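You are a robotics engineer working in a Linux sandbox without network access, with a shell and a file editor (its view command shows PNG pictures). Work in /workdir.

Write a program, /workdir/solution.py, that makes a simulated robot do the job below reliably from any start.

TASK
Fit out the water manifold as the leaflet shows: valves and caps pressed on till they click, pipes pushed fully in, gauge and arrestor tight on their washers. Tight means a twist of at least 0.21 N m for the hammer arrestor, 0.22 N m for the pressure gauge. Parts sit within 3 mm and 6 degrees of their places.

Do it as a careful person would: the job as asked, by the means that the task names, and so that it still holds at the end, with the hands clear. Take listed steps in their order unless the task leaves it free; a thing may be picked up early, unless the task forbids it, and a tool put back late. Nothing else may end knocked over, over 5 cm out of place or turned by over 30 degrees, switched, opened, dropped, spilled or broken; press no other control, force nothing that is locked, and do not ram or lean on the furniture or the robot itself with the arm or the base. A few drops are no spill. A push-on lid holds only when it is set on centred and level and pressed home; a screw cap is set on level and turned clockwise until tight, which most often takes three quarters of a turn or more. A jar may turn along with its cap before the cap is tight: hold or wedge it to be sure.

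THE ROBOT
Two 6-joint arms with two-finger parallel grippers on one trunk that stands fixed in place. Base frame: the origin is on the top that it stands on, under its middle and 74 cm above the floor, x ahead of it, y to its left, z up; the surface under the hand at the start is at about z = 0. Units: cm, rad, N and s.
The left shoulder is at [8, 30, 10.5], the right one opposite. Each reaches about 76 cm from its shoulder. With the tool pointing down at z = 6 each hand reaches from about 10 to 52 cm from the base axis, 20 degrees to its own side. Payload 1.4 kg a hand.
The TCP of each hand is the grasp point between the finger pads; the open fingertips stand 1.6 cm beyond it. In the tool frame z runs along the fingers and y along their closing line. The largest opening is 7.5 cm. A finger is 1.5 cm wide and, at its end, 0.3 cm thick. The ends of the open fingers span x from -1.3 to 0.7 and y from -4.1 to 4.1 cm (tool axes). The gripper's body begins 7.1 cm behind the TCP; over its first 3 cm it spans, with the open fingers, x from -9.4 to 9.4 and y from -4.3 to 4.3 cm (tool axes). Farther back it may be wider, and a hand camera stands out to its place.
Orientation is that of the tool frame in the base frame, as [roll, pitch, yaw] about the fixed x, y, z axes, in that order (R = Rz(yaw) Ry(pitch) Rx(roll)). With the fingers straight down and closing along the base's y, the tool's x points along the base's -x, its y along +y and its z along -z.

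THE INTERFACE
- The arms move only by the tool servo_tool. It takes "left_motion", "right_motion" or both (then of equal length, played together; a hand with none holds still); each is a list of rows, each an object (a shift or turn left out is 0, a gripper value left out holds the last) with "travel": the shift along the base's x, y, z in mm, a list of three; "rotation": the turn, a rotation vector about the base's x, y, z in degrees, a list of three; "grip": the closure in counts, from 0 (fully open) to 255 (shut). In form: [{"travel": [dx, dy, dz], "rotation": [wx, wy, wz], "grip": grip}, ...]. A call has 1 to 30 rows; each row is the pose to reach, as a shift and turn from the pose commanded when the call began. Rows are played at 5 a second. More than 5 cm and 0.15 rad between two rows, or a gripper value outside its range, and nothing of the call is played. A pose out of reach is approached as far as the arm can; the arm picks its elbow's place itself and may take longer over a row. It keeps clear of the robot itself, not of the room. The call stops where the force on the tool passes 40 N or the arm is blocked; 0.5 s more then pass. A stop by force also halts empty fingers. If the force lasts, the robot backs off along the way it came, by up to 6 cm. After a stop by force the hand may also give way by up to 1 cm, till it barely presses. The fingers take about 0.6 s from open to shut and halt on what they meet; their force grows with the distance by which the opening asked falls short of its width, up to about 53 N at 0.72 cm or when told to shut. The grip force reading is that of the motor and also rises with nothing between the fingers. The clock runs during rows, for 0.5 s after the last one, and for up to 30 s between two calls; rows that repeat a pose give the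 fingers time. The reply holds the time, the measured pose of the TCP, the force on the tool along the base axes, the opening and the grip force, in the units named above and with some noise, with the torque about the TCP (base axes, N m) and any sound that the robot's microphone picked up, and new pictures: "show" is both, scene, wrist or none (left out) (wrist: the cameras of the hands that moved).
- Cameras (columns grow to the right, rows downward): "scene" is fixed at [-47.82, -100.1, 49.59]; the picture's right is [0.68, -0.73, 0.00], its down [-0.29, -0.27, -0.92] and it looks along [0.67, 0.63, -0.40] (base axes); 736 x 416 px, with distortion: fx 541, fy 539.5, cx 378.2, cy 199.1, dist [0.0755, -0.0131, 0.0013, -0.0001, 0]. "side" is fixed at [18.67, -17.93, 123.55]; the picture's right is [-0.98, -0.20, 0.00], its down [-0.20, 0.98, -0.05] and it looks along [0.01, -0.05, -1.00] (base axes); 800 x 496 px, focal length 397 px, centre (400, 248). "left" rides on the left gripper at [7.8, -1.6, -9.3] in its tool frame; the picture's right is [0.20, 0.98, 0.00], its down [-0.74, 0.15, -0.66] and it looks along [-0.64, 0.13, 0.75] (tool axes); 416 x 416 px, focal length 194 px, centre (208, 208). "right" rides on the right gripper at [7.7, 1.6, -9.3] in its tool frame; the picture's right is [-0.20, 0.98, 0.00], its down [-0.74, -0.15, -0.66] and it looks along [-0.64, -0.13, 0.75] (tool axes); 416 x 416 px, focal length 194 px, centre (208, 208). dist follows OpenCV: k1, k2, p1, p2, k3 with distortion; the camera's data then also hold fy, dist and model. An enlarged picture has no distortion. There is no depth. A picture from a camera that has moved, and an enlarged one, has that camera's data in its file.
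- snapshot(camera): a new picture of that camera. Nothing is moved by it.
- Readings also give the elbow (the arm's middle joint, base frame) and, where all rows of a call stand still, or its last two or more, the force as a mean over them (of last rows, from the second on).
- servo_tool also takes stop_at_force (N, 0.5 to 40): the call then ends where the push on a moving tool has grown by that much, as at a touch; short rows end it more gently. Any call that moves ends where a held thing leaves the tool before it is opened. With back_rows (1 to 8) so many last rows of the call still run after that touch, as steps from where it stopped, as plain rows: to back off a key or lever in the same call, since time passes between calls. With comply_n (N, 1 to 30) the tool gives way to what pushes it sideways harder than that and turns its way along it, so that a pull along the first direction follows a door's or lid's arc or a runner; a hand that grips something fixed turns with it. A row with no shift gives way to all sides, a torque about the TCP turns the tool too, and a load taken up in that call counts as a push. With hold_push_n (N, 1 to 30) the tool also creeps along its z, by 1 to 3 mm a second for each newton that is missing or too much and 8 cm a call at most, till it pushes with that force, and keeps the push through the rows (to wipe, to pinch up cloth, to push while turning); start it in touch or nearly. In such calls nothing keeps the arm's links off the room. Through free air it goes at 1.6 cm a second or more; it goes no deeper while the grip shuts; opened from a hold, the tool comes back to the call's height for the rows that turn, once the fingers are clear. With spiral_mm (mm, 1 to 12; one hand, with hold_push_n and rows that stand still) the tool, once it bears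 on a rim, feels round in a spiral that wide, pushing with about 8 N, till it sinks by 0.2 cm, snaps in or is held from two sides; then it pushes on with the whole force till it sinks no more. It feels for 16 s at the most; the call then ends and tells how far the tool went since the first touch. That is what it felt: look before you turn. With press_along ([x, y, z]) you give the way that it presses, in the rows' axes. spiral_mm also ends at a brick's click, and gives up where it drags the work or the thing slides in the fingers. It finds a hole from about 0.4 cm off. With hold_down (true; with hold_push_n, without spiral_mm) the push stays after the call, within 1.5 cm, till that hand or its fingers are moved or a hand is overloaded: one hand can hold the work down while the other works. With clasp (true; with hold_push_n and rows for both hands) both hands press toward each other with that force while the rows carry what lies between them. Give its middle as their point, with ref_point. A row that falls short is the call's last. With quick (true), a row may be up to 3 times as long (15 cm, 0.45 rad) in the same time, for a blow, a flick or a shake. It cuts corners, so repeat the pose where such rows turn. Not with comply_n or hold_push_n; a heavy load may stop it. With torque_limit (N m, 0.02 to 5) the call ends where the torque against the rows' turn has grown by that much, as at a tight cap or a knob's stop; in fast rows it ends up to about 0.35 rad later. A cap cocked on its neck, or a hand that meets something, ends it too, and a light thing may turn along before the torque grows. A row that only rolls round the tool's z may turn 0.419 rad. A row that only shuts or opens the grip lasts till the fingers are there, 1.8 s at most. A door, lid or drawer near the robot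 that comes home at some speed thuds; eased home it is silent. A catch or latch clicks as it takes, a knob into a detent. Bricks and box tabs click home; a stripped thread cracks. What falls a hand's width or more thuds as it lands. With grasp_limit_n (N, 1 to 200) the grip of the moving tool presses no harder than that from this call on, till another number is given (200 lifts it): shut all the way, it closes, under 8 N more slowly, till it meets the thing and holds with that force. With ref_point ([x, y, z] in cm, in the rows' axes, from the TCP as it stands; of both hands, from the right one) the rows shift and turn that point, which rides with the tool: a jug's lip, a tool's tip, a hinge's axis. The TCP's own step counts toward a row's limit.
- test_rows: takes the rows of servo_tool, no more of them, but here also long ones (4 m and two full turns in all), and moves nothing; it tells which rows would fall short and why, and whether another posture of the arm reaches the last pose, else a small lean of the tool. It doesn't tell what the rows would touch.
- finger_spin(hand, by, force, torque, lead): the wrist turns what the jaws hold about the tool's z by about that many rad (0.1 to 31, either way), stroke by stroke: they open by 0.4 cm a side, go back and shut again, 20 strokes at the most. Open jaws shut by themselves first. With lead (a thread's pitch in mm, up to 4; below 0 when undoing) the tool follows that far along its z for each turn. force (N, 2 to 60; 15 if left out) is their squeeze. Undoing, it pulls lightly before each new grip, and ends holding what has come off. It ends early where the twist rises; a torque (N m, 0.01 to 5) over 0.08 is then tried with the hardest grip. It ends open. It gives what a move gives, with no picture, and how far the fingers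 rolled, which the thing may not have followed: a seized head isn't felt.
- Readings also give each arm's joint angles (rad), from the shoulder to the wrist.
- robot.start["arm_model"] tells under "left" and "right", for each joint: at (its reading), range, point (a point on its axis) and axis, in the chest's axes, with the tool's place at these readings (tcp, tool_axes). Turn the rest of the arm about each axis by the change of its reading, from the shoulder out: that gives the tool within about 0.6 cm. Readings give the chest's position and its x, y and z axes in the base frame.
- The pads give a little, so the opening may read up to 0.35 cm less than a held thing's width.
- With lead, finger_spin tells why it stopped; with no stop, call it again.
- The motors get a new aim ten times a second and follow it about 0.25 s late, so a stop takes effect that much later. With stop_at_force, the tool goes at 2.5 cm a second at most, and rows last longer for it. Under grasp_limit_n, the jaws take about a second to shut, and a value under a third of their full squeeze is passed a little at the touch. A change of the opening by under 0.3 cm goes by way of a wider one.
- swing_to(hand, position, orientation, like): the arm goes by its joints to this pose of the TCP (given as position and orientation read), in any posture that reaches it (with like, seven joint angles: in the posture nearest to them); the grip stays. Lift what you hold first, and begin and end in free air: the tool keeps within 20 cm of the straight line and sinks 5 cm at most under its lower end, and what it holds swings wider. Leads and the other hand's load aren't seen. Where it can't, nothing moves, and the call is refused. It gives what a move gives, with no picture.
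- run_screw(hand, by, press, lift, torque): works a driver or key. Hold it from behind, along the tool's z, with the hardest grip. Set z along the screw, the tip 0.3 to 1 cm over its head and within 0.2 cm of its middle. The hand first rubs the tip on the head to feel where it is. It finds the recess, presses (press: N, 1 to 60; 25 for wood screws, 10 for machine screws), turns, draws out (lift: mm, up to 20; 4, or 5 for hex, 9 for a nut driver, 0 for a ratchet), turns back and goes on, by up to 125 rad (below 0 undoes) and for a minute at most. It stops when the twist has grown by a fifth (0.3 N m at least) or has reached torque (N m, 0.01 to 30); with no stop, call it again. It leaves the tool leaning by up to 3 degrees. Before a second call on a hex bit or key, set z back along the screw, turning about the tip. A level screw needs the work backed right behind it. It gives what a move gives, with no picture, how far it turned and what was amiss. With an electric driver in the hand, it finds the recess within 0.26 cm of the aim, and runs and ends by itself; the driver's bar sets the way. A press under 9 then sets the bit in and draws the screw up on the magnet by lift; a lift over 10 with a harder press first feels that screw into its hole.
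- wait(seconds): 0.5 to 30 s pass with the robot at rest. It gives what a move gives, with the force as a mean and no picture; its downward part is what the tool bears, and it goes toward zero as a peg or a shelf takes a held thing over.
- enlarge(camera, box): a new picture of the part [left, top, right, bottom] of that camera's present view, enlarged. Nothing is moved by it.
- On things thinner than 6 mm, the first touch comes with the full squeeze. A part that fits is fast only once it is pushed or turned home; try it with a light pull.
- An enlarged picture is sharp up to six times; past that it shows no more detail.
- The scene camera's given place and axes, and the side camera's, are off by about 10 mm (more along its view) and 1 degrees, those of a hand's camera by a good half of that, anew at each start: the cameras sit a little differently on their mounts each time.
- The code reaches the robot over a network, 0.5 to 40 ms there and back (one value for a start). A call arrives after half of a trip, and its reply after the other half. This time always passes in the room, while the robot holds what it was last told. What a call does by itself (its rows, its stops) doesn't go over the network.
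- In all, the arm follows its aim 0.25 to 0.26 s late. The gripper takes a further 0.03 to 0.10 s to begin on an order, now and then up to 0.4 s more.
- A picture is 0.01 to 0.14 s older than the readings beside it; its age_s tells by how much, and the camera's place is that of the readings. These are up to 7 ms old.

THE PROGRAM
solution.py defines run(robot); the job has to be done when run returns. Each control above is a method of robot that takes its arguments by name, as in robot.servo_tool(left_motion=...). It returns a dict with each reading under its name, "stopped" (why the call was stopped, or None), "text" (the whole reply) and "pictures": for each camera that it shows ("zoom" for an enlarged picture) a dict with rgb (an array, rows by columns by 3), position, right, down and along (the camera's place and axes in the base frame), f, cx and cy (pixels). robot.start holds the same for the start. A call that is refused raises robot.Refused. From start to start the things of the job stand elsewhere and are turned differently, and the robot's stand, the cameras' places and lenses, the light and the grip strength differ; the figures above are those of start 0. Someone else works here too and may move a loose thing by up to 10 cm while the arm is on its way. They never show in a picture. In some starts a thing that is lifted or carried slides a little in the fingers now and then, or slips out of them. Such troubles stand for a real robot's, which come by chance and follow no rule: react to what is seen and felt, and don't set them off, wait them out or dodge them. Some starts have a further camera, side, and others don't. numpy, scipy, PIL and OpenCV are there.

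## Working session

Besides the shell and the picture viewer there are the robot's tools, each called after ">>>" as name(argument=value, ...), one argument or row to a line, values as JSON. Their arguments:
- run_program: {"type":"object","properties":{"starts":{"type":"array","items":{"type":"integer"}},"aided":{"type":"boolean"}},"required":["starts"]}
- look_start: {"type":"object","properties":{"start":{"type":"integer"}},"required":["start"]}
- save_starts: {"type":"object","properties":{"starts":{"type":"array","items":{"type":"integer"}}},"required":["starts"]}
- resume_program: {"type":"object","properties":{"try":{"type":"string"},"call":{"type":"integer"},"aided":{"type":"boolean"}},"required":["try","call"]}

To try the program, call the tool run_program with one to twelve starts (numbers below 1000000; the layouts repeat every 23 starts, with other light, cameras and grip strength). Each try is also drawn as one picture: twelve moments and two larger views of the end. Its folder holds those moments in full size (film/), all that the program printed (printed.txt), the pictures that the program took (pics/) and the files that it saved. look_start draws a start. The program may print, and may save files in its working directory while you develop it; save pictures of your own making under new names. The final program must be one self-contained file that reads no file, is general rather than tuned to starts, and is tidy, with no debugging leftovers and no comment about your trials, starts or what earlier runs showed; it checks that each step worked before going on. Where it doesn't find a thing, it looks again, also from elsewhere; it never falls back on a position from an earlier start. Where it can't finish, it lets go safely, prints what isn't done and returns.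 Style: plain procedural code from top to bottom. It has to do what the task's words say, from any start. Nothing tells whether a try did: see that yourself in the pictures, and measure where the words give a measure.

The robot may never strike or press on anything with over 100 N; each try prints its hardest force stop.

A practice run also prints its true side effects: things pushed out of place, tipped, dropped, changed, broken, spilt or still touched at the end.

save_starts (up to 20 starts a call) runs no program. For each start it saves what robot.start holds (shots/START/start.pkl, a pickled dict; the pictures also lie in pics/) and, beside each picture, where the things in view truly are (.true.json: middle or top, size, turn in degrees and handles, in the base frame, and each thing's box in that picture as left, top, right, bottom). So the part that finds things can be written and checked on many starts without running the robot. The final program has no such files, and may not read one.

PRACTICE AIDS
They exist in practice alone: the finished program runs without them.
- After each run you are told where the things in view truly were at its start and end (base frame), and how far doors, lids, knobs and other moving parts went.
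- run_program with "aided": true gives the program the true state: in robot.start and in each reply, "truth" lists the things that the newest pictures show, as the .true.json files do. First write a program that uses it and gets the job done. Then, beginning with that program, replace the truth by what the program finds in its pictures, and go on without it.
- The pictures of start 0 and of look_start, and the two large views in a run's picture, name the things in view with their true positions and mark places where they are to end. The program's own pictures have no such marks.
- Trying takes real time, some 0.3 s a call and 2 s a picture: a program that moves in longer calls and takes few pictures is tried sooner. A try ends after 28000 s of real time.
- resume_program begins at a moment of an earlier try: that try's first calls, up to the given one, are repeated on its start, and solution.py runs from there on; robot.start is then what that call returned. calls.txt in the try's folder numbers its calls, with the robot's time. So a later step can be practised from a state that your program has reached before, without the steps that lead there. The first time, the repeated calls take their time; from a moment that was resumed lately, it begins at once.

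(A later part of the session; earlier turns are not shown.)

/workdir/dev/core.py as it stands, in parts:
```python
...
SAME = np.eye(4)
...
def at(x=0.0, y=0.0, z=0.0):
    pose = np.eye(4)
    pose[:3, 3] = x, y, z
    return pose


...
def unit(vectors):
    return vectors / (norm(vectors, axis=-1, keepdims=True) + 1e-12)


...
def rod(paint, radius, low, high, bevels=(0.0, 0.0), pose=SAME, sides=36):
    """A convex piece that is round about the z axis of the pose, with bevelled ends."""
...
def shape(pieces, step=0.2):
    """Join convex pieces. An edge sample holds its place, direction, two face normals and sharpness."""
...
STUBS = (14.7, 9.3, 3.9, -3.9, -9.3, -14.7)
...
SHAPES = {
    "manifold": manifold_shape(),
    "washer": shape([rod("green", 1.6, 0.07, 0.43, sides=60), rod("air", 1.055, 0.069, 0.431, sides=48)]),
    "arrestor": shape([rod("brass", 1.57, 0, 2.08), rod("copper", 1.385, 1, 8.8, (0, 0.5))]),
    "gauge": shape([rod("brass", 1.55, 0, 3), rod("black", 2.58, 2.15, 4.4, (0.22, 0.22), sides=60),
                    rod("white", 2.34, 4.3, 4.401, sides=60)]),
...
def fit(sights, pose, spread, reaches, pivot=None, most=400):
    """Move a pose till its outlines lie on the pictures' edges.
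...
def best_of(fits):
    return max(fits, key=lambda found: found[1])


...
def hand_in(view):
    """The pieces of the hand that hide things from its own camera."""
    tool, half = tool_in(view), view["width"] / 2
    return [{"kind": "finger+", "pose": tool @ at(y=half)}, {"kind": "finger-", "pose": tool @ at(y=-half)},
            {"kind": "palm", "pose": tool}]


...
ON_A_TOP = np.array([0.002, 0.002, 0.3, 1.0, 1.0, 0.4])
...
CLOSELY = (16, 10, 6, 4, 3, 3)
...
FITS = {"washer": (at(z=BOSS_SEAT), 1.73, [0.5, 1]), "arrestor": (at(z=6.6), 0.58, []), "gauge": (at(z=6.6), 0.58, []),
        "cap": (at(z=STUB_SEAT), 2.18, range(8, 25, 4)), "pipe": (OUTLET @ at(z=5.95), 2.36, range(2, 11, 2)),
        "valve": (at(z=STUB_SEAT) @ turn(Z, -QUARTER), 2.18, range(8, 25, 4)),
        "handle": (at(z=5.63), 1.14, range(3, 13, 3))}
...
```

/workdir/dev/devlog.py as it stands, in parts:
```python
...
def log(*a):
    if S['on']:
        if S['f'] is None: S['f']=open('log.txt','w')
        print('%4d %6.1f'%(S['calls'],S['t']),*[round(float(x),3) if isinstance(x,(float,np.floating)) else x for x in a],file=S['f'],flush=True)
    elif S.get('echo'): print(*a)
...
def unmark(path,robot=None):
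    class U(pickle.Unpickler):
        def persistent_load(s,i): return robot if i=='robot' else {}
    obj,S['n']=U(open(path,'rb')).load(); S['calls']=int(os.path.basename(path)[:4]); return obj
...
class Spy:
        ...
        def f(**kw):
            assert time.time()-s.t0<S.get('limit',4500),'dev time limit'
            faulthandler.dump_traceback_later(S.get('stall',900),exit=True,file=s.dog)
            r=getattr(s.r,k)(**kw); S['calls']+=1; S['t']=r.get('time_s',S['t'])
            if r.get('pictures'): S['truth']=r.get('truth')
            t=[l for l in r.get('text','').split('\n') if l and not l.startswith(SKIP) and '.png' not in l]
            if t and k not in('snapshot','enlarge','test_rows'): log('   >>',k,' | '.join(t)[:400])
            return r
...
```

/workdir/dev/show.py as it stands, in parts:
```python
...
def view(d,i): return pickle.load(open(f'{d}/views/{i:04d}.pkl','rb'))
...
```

```bash
cd /workdir; cat > /tmp/b.py <<'E'
import sys; sys.path.insert(0,'/workdir/dev')
from show import *
import core
C=[];W=[]
for d in sorted(glob.glob('/workdir/runs/0[12][59]_start*')):
    for l in open(d+'/log.txt'):
        w=l.split()
        if 'IN PLACE pipe' in l or 'check_place pipe' in l:
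            i=int(w[5 if 'IN P' in l else 4]); f=glob.glob(f'{d}/marks/*_fit{i:04d}.pkl')
            if f:
                eye,k,pose=devlog.unmark(f[0])
                if 'IN P' in l: C.append((dict(view(d,i),eye=eye),pose))
                elif pose[2,3]<2.3 and float(w[5])>.4: W.append((d,i,eye,pose))
W=[(dict(view(d,i),eye=e),p) for d,i,e,p in W[::4]]; C=C[::2]; print(len(W))
for r,b,h,L in ((.8,.1,.6,4.5),(.75,.1,.56,4.5),(.75,.06,.56,4.5),(.75,.14,.56,4.5),(.75,.1,.5,4.5),(.75,.1,.62,4.5),(.75,0,.56,4.5),(.75,.1,.56,4.4),(.75,.1,.56,4.6),(.74,.1,.56,4.5),(.76,.1,.56,4.5)):
    SHAPES['pipe']=shape([rod("colour", r, -L, L, (b, b)), rod("hole", h, -L-.001, L+.001)]); R=[];T=[]
    for v,pose in C:
        valve={'kind':'valve','pose':at(y=min(STUBS,key=lambda y:abs(y-pose[1,3])))@FITS['valve'][0]}
        S=[(v,'pipe',SAME,hand_in(v)+[valve])]; ray=unit(pose[:3,3]-v['eye'][:3,3])
        p,sc,_=best_of(fit(S,at(*k*ray)@pose,ON_A_TOP*[1,1,1,1,1,3],CLOSELY) for k in(-.2,.2)); R.append((sc,p[2,3]))
    for v,pose in W:
        p,sc,_=fit([(v,'pipe',SAME,hand_in(v))],pose,ON_A_TOP*[1,1,1,1,1,3],CLOSELY); T.append((sc,(p[2,3]-.25)%1+.25))
    print(r,b,h,L,np.percentile(R,[20,50,80],axis=0).T.round(2).tolist(),np.percentile(T,[20,50,80],axis=0).T.round(2).tolist())
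E
python /tmp/b.py
```

```text
34
0.8 0.1 0.6 4.5 [[0.56, 0.58, 0.66], [8.16, 8.29, 8.44]] [[0.55, 0.6, 0.64], [0.79, 0.84, 0.89]]
0.75 0.1 0.56 4.5 [[0.53, 0.56, 0.64], [8.91, 9.07, 9.25]] [[0.43, 0.49, 0.56], [0.66, 0.94, 1.01]]
0.75 0.06 0.56 4.5 [[0.51, 0.56, 0.61], [9.03, 9.2, 9.34]] [[0.43, 0.48, 0.55], [0.59, 0.91, 0.96]]
0.75 0.14 0.56 4.5 [[0.58, 0.61, 0.67], [8.85, 9.01, 9.12]] [[0.45, 0.51, 0.57], [0.88, 0.98, 1.06]]
0.75 0.1 0.5 4.5 [[0.43, 0.52, 0.58], [9.02, 9.19, 9.46]] [[0.39, 0.45, 0.53], [0.86, 0.96, 1.01]]
0.75 0.1 0.62 4.5 [[0.46, 0.48, 0.57], [8.77, 8.92, 9.1]] [[0.42, 0.48, 0.52], [0.88, 0.95, 0.99]]
0.75 0 0.56 4.5 [[0.53, 0.57, 0.6], [9.02, 9.18, 9.36]] [[0.4, 0.43, 0.52], [0.78, 0.84, 0.9]]
0.75 0.1 0.56 4.4 [[0.54, 0.56, 0.64], [8.9, 9.08, 9.27]] [[0.44, 0.5, 0.57], [0.3, 1.12, 1.21]]
0.75 0.1 0.56 4.6 [[0.54, 0.56, 0.64], [8.9, 9.08, 9.25]] [[0.43, 0.51, 0.56], [0.57, 0.69, 0.84]]
0.74 0.1 0.56 4.5 [[0.53, 0.55, 0.63], [9.0, 9.22, 9.34]] [[0.4, 0.45, 0.54], [0.72, 0.98, 1.04]]
0.76 0.1 0.56 4.5 [[0.55, 0.57, 0.65], [8.79, 8.95, 9.12]] [[0.44, 0.5, 0.58], [0.6, 0.94, 1.02]]
```

```bash
cd /workdir; cat > /tmp/b.py <<'E'
import sys; sys.path.insert(0,'/workdir/dev')
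from show import *
import core,collections
C=[];W=collections.defaultdict(list)
for d in sorted(glob.glob('/workdir/runs/0[12][59]_start*')):
    for l in open(d+'/log.txt'):
        w=l.split()
        if 'IN PLACE pipe' in l or 'check_place' in l:
            i=int(w[5 if 'IN P' in l else 4])
            if 'IN P' in l: W['in'].append((d,i))
            elif float(w[5])>.25 and float(w[6])>.3: W[w[3]].append((d,i))
def ld(d,i):
    eye,k,pose=devlog.unmark(glob.glob(f'{d}/marks/*_fit{i:04d}.pkl')[0]); return dict(view(d,i),eye=eye),pose
def slopes(v,m):
    I=cv2.GaussianBlur(v["rgb"].astype(np.float32),(0,0),.9)
    if m==0: I=np.log(I+20); N=1
    if m==1: N=cv2.GaussianBlur(I,(0,0),3)+20
    if m==2: k=np.ones((5,5)); N=np.sqrt((cv2.dilate(I,k)+20)*(cv2.erode(I,k)+20)); N=cv2.GaussianBlur(N,(0,0),1.5)
    if m==3: I=(I+20)**1.5; N=1.5*cv2.GaussianBlur(I,(0,0),3)
    v['slopes']=[cv2.Sobel(I,-1,dx,1-dx,scale=1/8)/N for dx in (1,0)]
for kind,L in W.items():
    L=[ld(*x) for x in L[::len(L)//20]]; print(kind,end=' ')
    for m in range(4):
        R=[]
        for v,pose in L:
            slopes(v,m)
            if kind=='in':
                valve={'kind':'valve','pose':at(y=min(STUBS,key=lambda y:abs(y-pose[1,3])))@FITS['valve'][0]}
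                S=[(v,'pipe',SAME,hand_in(v)+[valve])]; ray=unit(pose[:3,3]-v['eye'][:3,3])
                p,sc,_=best_of(fit(S,at(*k*ray)@pose,ON_A_TOP*[1,1,1,1,1,3],CLOSELY) for k in(-.2,.4)); R.append((sc,p[2,3]))
            else: p,sc,_=fit([(v,kind,SAME,hand_in(v))],pose,ON_A_TOP*[1,1,1,1,1,3],CLOSELY); R.append((sc,(p[2,3]-.25)%1+.25 if kind=='pipe' else p[2,3]))
        P=np.percentile(R,[20,50,80],axis=0).T.round(2); print('|',P[0,1],P[1],end='')
    print()
E
python /tmp/b.py
```

```text
washer | 0.58 [1.36 1.48 1.57]| 0.59 [1.38 1.48 1.58]| 0.6 [1.38 1.48 1.58]| 0.58 [1.38 1.49 1.59]
arrestor | 0.53 [-0.03  0.06  0.12]| 0.52 [-0.01  0.07  0.13]| 0.53 [-0.01  0.07  0.13]| 0.53 [-0.01  0.07  0.13]
gauge | 0.58 [-0.11 -0.04 -0.  ]| 0.56 [-0.11 -0.05 -0.03]| 0.57 [-0.12 -0.06 -0.02]| 0.54 [-0.12 -0.06 -0.04]
cap | 0.46 [0.01 0.04 0.13]| 0.46 [0.01 0.06 0.15]| 0.49 [0.02 0.06 0.15]| 0.47 [0.02 0.06 0.15]
valve | 0.56 [-0.05 -0.01  0.05]| 0.55 [-0.04 -0.01  0.05]| 0.56 [-0.04 -0.    0.06]| 0.55 [-0.04 -0.    0.06]
pipe | 0.59 [0.77 0.82 0.87]| 0.63 [0.77 0.82 0.87]| 0.64 [0.77 0.82 0.87]| 0.65 [0.77 0.81 0.87]
in | 0.58 [8.15 8.27 8.43]| 0.61 [8.27 8.43 8.54]| 0.61 [8.28 8.44 8.56]| 0.61 [8.37 8.5  8.63]
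handle | 0.51 [-0.03  0.01  0.09]| 0.52 [-0.04  0.02  0.08]| 0.52 [-0.04  0.01  0.08]| 0.51 [-0.04  0.02  0.07]
```

```bash
cd /workdir; ls; ls src dev; wc -l src/*
```

```text
dev
old
pics
runs
shots
solution.py
src
start0
v
dev:
__pycache__
ba.py
body.py
build.py
cal1.pkl
cal1.py
cal2.pkl
cal3.py
chk.py
cm.pkl
col.pkl
core.py
devlog.py
dims.py
dry.py
dryall
ed.py
ex.py
exp.py
fing.py
fixed2.pkl
hold.py
kin.py
lev.py
lg
main.py
none.py
old70.py
parts.py
probe.py
probe2.py
show.py
sm.py
sw.pkl
t1.py
t2.py
t3.py
t4.py
t5.py
tri.py
vis0.py
vw.py
whole.py
why.py

src:
10_base.py
20_models.py
30_vision.py
35_colour.py
40_arm.py
50_look.py
60_plan.py
65_grasp.py
68_recognise.py
75_survey.py
78_handle.py
80_mount.py
90_job.py
   71 src/10_base.py
  108 src/20_models.py
  120 src/30_vision.py
   77 src/35_colour.py
  300 src/40_arm.py
   75 src/50_look.py
  182 src/60_plan.py
  190 src/65_grasp.py
  137 src/68_recognise.py
  109 src/75_survey.py
  184 src/78_handle.py
  181 src/80_mount.py
  117 src/90_job.py
 1851 total
```

```bash
cd /workdir; cat src/10_*.py src/20_*.py src/30_*.py src/35_*.py
```

```text
"""Fit out the water manifold as its leaflet shows.

Lengths are in cm and poses are 4 x 4 matrices. The world frame is the manifold's own: its origin
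lies on the table under the middle of the plate, y points to the HOT end and the labels face -x.
"""
import itertools
import re

import cv2
import numpy as np
from numpy.linalg import inv, norm
from scipy.spatial import ConvexHull
from scipy.spatial.transform import Rotation
from devlog import log, keep, mark  #D

X, Y, Z = range(3)
SAME = np.eye(4)
UP = np.array([0.0, 0.0, 1.0])
QUARTER = np.pi / 2


# ---------------------------------------------------------------- poses

def at(x=0.0, y=0.0, z=0.0):
    pose = np.eye(4)
    pose[:3, 3] = x, y, z
    return pose


def turn(axis, angle):
    """The turn about one of the axes; an array of angles gives an array of poses."""
    pose = np.zeros(np.shape(angle) + (4, 4)) + SAME
    i, j = (axis + 1) % 3, (axis + 2) % 3
    pose[..., i, i] = pose[..., j, j] = np.cos(angle)
    pose[..., j, i] = np.sin(angle)
    pose[..., i, j] = -np.sin(angle)
    return pose


def all_round(axis, count):
    return turn(axis, np.arange(count) * 2 * np.pi / count)


def apply(pose, points):
    return np.asarray(points, float) @ pose[:3, :3].T + pose[:3, 3]


def unit(vectors):
    return vectors / (norm(vectors, axis=-1, keepdims=True) + 1e-12)


def nudge(pose, step, pivot=None):
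    """The pose turned by the rotation vector step[:3] about the pivot, and shifted by step[3:]."""
    pivot = pose[:3, 3] if pivot is None else pivot
    change = np.eye(4)
    change[:3, :3] = Rotation.from_rotvec(step[:3]).as_matrix()
    change[:3, 3] = pivot + step[3:] - change[:3, :3] @ pivot
    return change @ pose


def gap(start, end):
    """The step that nudges one pose into another."""
    turned_by = Rotation.from_matrix(end[..., :3, :3] @ np.swapaxes(start[..., :3, :3], -1, -2))
    return np.concatenate([turned_by.as_rotvec(), end[..., :3, 3] - start[..., :3, 3]], axis=-1)


def nearest(poses, pose):
    """Of several poses, the one that is turned most like the given one."""
    return poses[np.argmax((poses[:, :3, :3] * pose[:3, :3]).sum(axis=(1, 2)))]


# ---------------------------------------------------------------- shapes of the things

def rod(paint, radius, low, high, bevels=(0.0, 0.0), pose=SAME, sides=36):
    """A convex piece that is round about the z axis of the pose, with bevelled ends."""
    profile = {(radius - bevels[0], low), (radius, low + bevels[0]),
               (radius, high - bevels[1]), (radius - bevels[1], high)}
    points = np.vstack([(all_round(Z, sides) @ at(r, 0, z))[:, :3, 3] for r, z in sorted(profile)])
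    return {"paint": paint, "points": apply(pose, points), "frame": pose @ at(z=(low + high) / 2),
            "half": np.array([radius, radius, (high - low) / 2]), "corner": radius}


def block(paint, one, other, bevel=0.0, pose=SAME):
    """A box between two corners, with bevelled edges."""
    low, high = np.minimum(one, other), np.maximum(one, other)
    points = [corner for inset in (1 - np.eye(3)) * bevel
              for corner in itertools.product(*zip(low + inset, high - inset))]
    return {"paint": paint, "points": apply(pose, points), "frame": pose @ at(*(low + high) / 2),
            "half": (high - low) / 2, "corner": 0.0}


def shape(pieces, step=0.2):
    """Join convex pieces. An edge sample holds its place, direction, two face normals and sharpness."""
    edges = []
    for piece in pieces:
        hull, first = ConvexHull(piece["points"]), len(edges)
        normals = hull.equations[:, :3] * ([-1, -1, 1] if piece["paint"] == "air" else 1)
        for face, corner in np.argwhere(hull.neighbors > np.arange(len(normals))[:, None]):
            one, other = normals[face], normals[hull.neighbors[face, corner]]
            a, b = piece["points"][np.delete(hull.simplices[face], corner)]
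            if one @ other < 0.99999 and norm(b - a) > 0.06:
                count = max(1, round(norm(b - a) / step))
                rest = [*unit(b - a), *one, *other, one @ other < 0.87]
                edges += [[*(a + (b - a) * (k + 0.5) / count), *rest] for k in range(count)]
        piece["planes"] = np.unique(hull.equations.round(6), axis=0)
        piece["middle"] = (piece["points"].min(0) + piece["points"].max(0)) / 2
        piece["size"] = norm(piece["points"] - piece["middle"], axis=1).max()
        piece["dots"] = piece["points"] if piece["size"] < 7 else np.array(edges[first:])[:, :3]
    points = np.vstack([piece["points"] for piece in pieces])
    middle = (points.min(0) + points.max(0)) / 2
    return {"pieces": pieces, "edges": np.random.default_rng(0).permutation(edges), "points": points,
            "low": points.min(0), "high": points.max(0), "middle": middle, "size": norm(points - middle, axis=1).max()}


STUBS = (14.7, 9.3, 3.9, -3.9, -9.3, -14.7)
BOSS_Y, BOSS_TOP, BOSS_SEAT = 21.5, 7.18, 5.45
STUB_TOP, STUB_SEAT = 7.6, 5.42
OUTLET = at(z=3.68) @ turn(X, QUARTER)
LEAFLET_SLANT = turn(Y, 0.5)


def manifold_shape():
    pieces = [block("white", (-4.84, -25.55, 0), (4.84, 25.55, 1.53), 0.12)]
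    for end, paint in ((1, "red"), (-1, "blue")):
        pieces += [block(paint, (-4.37, end * 8.35, 1), (-2.64, end * 17.26, 1.54)),
                   rod("copper", 1.26, 1.63, 23.96, (0.25, 0.25), at(z=3.61) @ turn(X, -end * QUARTER)),
                   rod("brass", 1.68, 4.23, BOSS_SEAT, (0, 0.16), at(y=end * BOSS_Y), sides=6),
                   rod("brass", 0.98, 5, BOSS_TOP, (0, 0.1), at(y=end * BOSS_Y))]
        for x, y in itertools.product((-1.38, 1.38), (end * 6.61, end * 18.1)):
            pieces.append(block(paint, (x - 0.46, y - 0.56, 1), (x + 0.46, y + 0.56, 4.36), 0.13))
    for y in STUBS:
        pieces += [rod("copper", 1.22, 4, STUB_SEAT, (0, 0.15), at(y=y)),
                   rod("copper", 0.8, 5, STUB_TOP, (0, 0.14), at(y=y))]
    return shape(pieces, 0.3)


def finger_shape(side):
    """One finger, with its pad in the plane y = 0. A level is z, two bounds of x and two of y."""
    levels = [(1.42, -0.39, 0.5, 0, 0.156), (1.265, -0.64, 0.72, -0.016, 0.195), (-1.37, -2.96, 0.744, 0.078, 0.66),
              (-5.2, -5.9, 0.78, 0.205, 2.225), (-6.2, -6.8, 0.42, 0.33, 2.48)]
    rings = [[(x, side * y, z) for x in (back, front) for y in (inner, outer)]
             for z, back, front, inner, outer in levels]
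    finger = shape([{"paint": "black", "points": np.vstack(part)} for part in (rings[:3], rings[2:])], 0.08)
    edges = finger["edges"]
    true_edge = (edges[:, Z] > -6.1) & (edges[:, X] > -5.3) & ((abs(edges[:, 5]) > 0.05) | (edges[:, Z] > 0))
    finger["edges"] = edges[true_edge] * ([1] * 12 + [0])
    return finger


SHAPES = {
    "manifold": manifold_shape(),
    "washer": shape([rod("green", 1.6, 0.07, 0.43, sides=60), rod("air", 1.055, 0.069, 0.431, sides=48)]),
    "arrestor": shape([rod("brass", 1.57, 0, 2.08), rod("copper", 1.385, 1, 8.8, (0, 0.5))]),
    "gauge": shape([rod("brass", 1.55, 0, 3), rod("black", 2.58, 2.15, 4.4, (0.22, 0.22), sides=60),
                    rod("white", 2.34, 4.3, 4.401, sides=60)]),
    "cap": shape([rod("black", 1.26, 0, 2.78, (0, 0.13))]),
    "valve": shape([rod("black", 1.42, 0, 0.45, (0.08, 0)), rod("brass", 1.4, 0.45, 5.18, (0, 0.16)),
                    rod("brass", 0.9, 5, 5.63, pose=turn(Z, QUARTER), sides=6),
                    block("steel", (-0.33, -0.33, 5), (0.33, 0.33, 6.77)),
                    rod("brass", 1.2, 1.24, 3.31, pose=OUTLET), rod("black", 1.22, 3.31, 3.81, (0, 0.08), OUTLET),
                    rod("hole", 0.98, 3, 3.82, pose=OUTLET)]),
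    "pipe": shape([rod("colour", 0.8, -4.5, 4.5, (0.1, 0.1)), rod("hole", 0.6, -4.501, 4.501)]),
    "handle": shape([block("colour", (-2, -0.8, 0), (2, 0.8, 1.8), 0.29)], 0.12),
    "finger+": finger_shape(1),
    "finger-": finger_shape(-1),
    "palm": shape([block("black", (-9.4, -6.3, -10.2), (1.0, 6.3, -6.4)), rod("black", 3.4, -15, -9, pose=at(-4.4))]),
    "parked hand": shape([block("black", (-11, -8, -27), (12, 8, -6)), block("black", (-9, -7, -7), (2, 7, 2))], 3),
    "parked forearm": shape([block("black", (-11, -5, -6), (5, 5, 28))], 3),
    "parked upper arm": shape([rod("black", 5, -3, 31, sides=8)], 3),
    "upper arm": shape([rod("black", 3.6, -5, 28, sides=8)], 3),
    "foot": shape([block("black", (-3.6, -10, 0), (3.6, 10, 0.3)), rod("black", 6.4, 0, 8, sides=12),
                   rod("black", 5, 8, 15, sides=12)], 3),
    "mast": shape([rod("black", 5.8, 0, 5.3, sides=12), rod("black", 4.3, 5, 10, sides=12),
                   rod("black", 3, 0, 70, pose=at(1, 0, 6) @ turn(Y, -0.32), sides=8)], 3),
    "leaflet": shape([block("white", (0, -21, 0), (0.3, 21, 30), pose=LEAFLET_SLANT)], 0.5),
    "backdrop": shape([block("white", (0, -120, 7), (2, 120, 90))], 5),
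}


# ---------------------------------------------------------------- fitting shapes to pictures

def pixels(view, points):
    """Where points given in the camera's frame lie in the picture."""
    return points[..., :2] / np.maximum(points[..., 2:], 0.1) * view["f"] + view["centre"]


def passage(piece, eye, rays, margin):
    """At which shares of their lengths rays from the eye enter and leave a convex piece."""
    planes = piece["planes"]
    slope = rays @ planes[:, :3].T + 1e-12
    cross = -(planes[:, :3] @ eye + planes[:, 3] - margin) / slope
    return np.where(slope < 0, cross, 0).max(1), np.where(slope > 0, cross, 1).min(1).clip(max=1)


def hidden(kind, eye, points, margin):
    """Which points a shape hides from the eye; all are given in the shape's frame."""
    found = np.zeros(len(points), bool)
    rays = points - eye
    lengths, ways = norm(rays, axis=1), unit(rays)
    bores = [piece for piece in SHAPES[kind]["pieces"] if piece["paint"] == "air"]
    for piece in SHAPES[kind]["pieces"]:
        middle = piece["middle"] - eye
        along = np.clip(ways @ middle, 0, lengths)
        near = np.flatnonzero((norm(middle - ways * along[:, None], axis=1) < piece["size"] + 0.2) & ~found)
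        if len(near) and piece["paint"] != "air":
            enters, leaves = passage(piece, eye, rays[near], margin)
            found[near] = enters < leaves
            for opens, closes in (passage(bore, eye, rays[near], abs(margin)) for bore in bores):
                found[near] &= (opens > enters) | (closes < leaves)
    return found


def hidden_by(thing, eye, points, margin):
    into = inv(thing["pose"])
    return hidden(thing["kind"], apply(into, eye), apply(into, points), margin)


def outline(view, kind, pose, screens, most):
    """The visible edge samples of a thing: world places, pixels, normals in the picture and weights."""
    edges = SHAPES[kind]["edges"]
    to_camera = inv(view["eye"]) @ pose
    eye = inv(to_camera)[:3, 3]
    sight = unit(eye - edges[:, :3])
    one, other = (sight * edges[:, 6:9]).sum(1), (sight * edges[:, 9:12]).sum(1)
    weight = np.where(one * other < 0, 1.0, 0.6 * (one > 0.05) * (other > 0.05) * edges[:, 12])
    local = apply(to_camera, edges[:, :3])
    spots = pixels(view, local)
    framed = (local[:, Z] > 2) & (spots > 3).all(1) & (spots < len(view["rgb"]) - 4).all(1)
    chosen = np.flatnonzero((weight > 0) & framed)[:2 * most]
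    chosen = chosen[~hidden(kind, eye, edges[chosen, :3], -0.015)]
    for screen in screens:
        chosen = chosen[~hidden_by(screen, view["eye"][:3, 3], apply(pose, edges[chosen, :3]), 0.12)]
    chosen = chosen[:most]
    ahead = pixels(view, apply(to_camera, edges[chosen, :3] + 0.01 * edges[chosen, 3:6]))
    normals = unit(ahead - spots[chosen])[:, ::-1] * [1, -1]
    return apply(pose, edges[chosen, :3]), spots[chosen], normals, weight[chosen]


def edges_near(view, spots, normals, reach):
    """Offsets and strengths of the five best picture edges along each normal."""
    if "slopes" not in view:
        light = np.log(cv2.GaussianBlur(view["rgb"].astype(np.float32), (0, 0), 0.9) + 20)
        view["slopes"] = [cv2.Sobel(light, -1, dx, 1 - dx, scale=1 / 8) for dx in (1, 0)]
    steps = np.arange(-reach, reach + 1)
    lines = (spots[:, None] + normals[:, None] * steps[:, None]).astype(np.float32)
    gx, gy = (cv2.remap(slope, lines, None, cv2.INTER_LINEAR) for slope in view["slopes"])
    nx, ny = normals.T.astype(np.float32)[:, :, None, None]
    across, along = norm(gx * nx + gy * ny, axis=2), norm(gx * ny - gy * nx, axis=2)
    before, here, after = across[:, :-2], across[:, 1:-1], across[:, 2:]
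    peak = (here > before) & (here >= after)
    strength = peak * np.maximum(here - 1.5 * along[:, 1:-1], 0) ** 2
    strength = strength / (strength + 0.06 ** 2)
    offsets = steps[1:-1] + 0.5 * peak * (after - before) / np.maximum(2 * here - after - before, 1e-6)
    best = np.argsort(-strength, axis=1)[:, :5]
    return np.take_along_axis(offsets, best, 1), np.take_along_axis(strength, best, 1)


def edge_terms(view, kind, pose, screens, pivot, reach, most):
    """How the outline moves in the picture with a nudge of the pose, and the picture edges near it."""
    points, spots, normals, weight = outline(view, kind, pose, screens, most)
    if len(points) < 12:
        return None
    local = apply(inv(view["eye"]), points)
    rates = np.c_[normals, -(normals * local[:, :2]).sum(1) / local[:, Z]] * (view["f"] / local[:, 2:])
    rates = rates @ view["eye"][:3, :3].T
    return np.c_[np.cross(points - pivot, rates), rates], *edges_near(view, spots, normals, reach), weight


def fit(sights, pose, spread, reaches, pivot=None, most=400):
    """Move a pose till its outlines lie on the pictures' edges.

    A sight is a view, a kind of shape, that shape's place on the pose and the things that may hide it.
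    The spread tells how far the pose may be off. Gives the pose, the share of the outline that was
    matched and the information matrix of the measurement.
    """
    pivot = pose[:3, 3] if pivot is None else pivot
    prior, total = np.diag(1 / np.square(spread)), np.zeros(6)
    for reach in reaches:
        terms = [edge_terms(view, kind, pose @ place, screens, pivot + total[3:], reach, most)
                 for view, kind, place, screens in sights]
        if not any(terms):
            return pose, 0.0, np.zeros((6, 6))
        rates, offsets, strength, weight = (np.concatenate(column) for column in zip(*filter(None, terms)))
        step = np.zeros(6)
        for blur in np.geomspace(reach / 2, max(0.7, reach / 6), 6):
            match = strength * np.exp(-0.5 * ((offsets - (rates @ step)[:, None]) / blur) ** 2)
            pull = (match * offsets).sum(1) / (match.sum(1) + 1e-9)
            trust = weight * match.sum(1) / (match.sum(1) + 0.2) / (10 * blur ** 2)
            information = rates.T @ (rates * trust[:, None])
            step = np.linalg.solve(information + prior, rates.T @ (trust * pull) - prior @ total)
        pose = nudge(pose, step, pivot + total[3:])
        total += step
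    return pose, np.average(match.max(1), weights=weight), information


def best_of(fits):
    return max(fits, key=lambda found: found[1])


# ---------------------------------------------------------------- telling things by colour

# The two tones between which each paint varies with the light, reckoned from the tone of the table.
PAINTS = {"wood": ((-0.09, -0.15, -0.05), (0.03, 0.06, 0.0)), "white": ((-0.24, -0.28, 0.1), (-0.25, -0.3, -0.06)),
          "black": ((-0.2, -0.28, -0.3), (-0.24, -0.32, -0.13)), "brass": ((-0.16, 0.15, 0.03), (0.22, 1.1, -0.06)),
          "copper": ((0.06, -0.07, 0.03), (0.45, 0.48, -0.05)), "red": ((0.55, -0.25, 0.0), (1.05, -0.17, 0.0)),
          "blue": ((-0.45, -0.7, -0.06), (-0.85, -1.0, -0.09)), "green": ((-0.42, 0.08, -0.02), (-0.75, 0.1, -0.02))}
CODE = dict(zip(PAINTS, itertools.count()), air=0)
UNSEEN = len(PAINTS)


def tones(view):
    """For each pixel two measures of its hue and, with little weight, one of its brightness."""
    red, green, blue = cv2.split(np.log(cv2.GaussianBlur(view["rgb"].astype(np.float32), (0, 0), 0.8) + 6))
    return np.dstack([red - green, green - blue, 0.15 * np.maximum(red, green)])


def silhouette(view, things, margin=0):
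    """A picture of the things with the code of its paint on each piece, and UNSEEN around them."""
    drawn = np.full(view["rgb"].shape[:2], UNSEEN, np.uint8)
    for thing in things:
        to_camera = inv(view["eye"]) @ thing["pose"]
        for piece in sorted(SHAPES[thing["kind"]]["pieces"], key=lambda p: -norm(apply(to_camera, p["middle"]))):
            local = apply(to_camera, piece["dots"])
            if (local[:, Z] > 1).any():
                corners = cv2.convexHull(np.round(8 * pixels(view, local[local[:, Z] > 1])).astype(np.int32))
                code = CODE.get(piece["paint"], CODE[thing.get("colour") or "black"])
                cv2.fillConvexPoly(drawn, corners, code, shift=3)
                if margin:
                    cv2.polylines(drawn, [corners], True, code, 2 * margin, shift=3)
    return drawn


def paints(view, known):
    """The code of the paint at each pixel; UNSEEN on the hand and on the known things."""
    if "paints" not in view:
        tone, misfits = tones(view) - view["table"], []
        for one, other in np.float32(list(PAINTS.values())):
            share = ((tone - one) @ (other - one) / np.sum((other - one) ** 2)).clip(0, 1)
            misfits.append(norm(tone - one - share[..., None] * (other - one), axis=2))
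        view["paints"] = np.argmin(misfits, axis=0).astype(np.uint8)
    return np.where(silhouette(view, hand_in(view) + known, 2) == UNSEEN, view["paints"], UNSEEN)


def on_level(view, pixel, level):
    """The point at that height which a pixel shows; very far off if it looks over the horizon."""
    ray = view["eye"][:3, :3] @ np.r_[(pixel - view["centre"]) / view["f"], 1]
    return view["eye"][:3, 3] + ray * (level - view["eye"][Z, 3]) / min(ray[Z], -1e-3)


def patches(view, painted, paint):
    """The places on the table of the patches of one paint that have about a part's size, largest first."""
    mask = cv2.morphologyEx(np.uint8(painted == CODE[paint]), cv2.MORPH_OPEN, np.ones((2, 2)))
    _, _, stats, middles = cv2.connectedComponentsWithStats(cv2.morphologyEx(mask, cv2.MORPH_CLOSE, np.ones((5, 5))))
    found = []
    for k in 1 + np.argsort(-stats[1:, cv2.CC_STAT_AREA]):
        point = on_level(view, middles[k], 1.5)
        depth = apply(inv(view["eye"]), point)[Z]
        if stats[k, cv2.CC_STAT_AREA] > 10 and 1 < stats[k, cv2.CC_STAT_AREA] * (depth / view["f"]) ** 2 < 90:
            found.append(point)
    return found


def likeness(view, poses, probes):
    """For each pose, how many more of its probes (x, y, z, paint code) match the picture than not."""
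    painted = np.pad(paints(view, []), 1, constant_values=UNSEEN)
    to_camera = inv(view["eye"]) @ poses
    spots = pixels(view, probes[:, :3] @ to_camera[:, :3, :3].transpose(0, 2, 1) + to_camera[:, None, :3, 3])
    column, row = (spots + 1.5).clip(0, len(painted) - 1).astype(int).T
    seen = painted[row, column].T
    return 2 * (seen == probes[:, 3]).sum(1) - (seen != UNSEEN).sum(1)


def probe_grid(paint, xs, ys, z):
    return [(x, y, z, CODE[paint]) for x in xs for y in ys]
```

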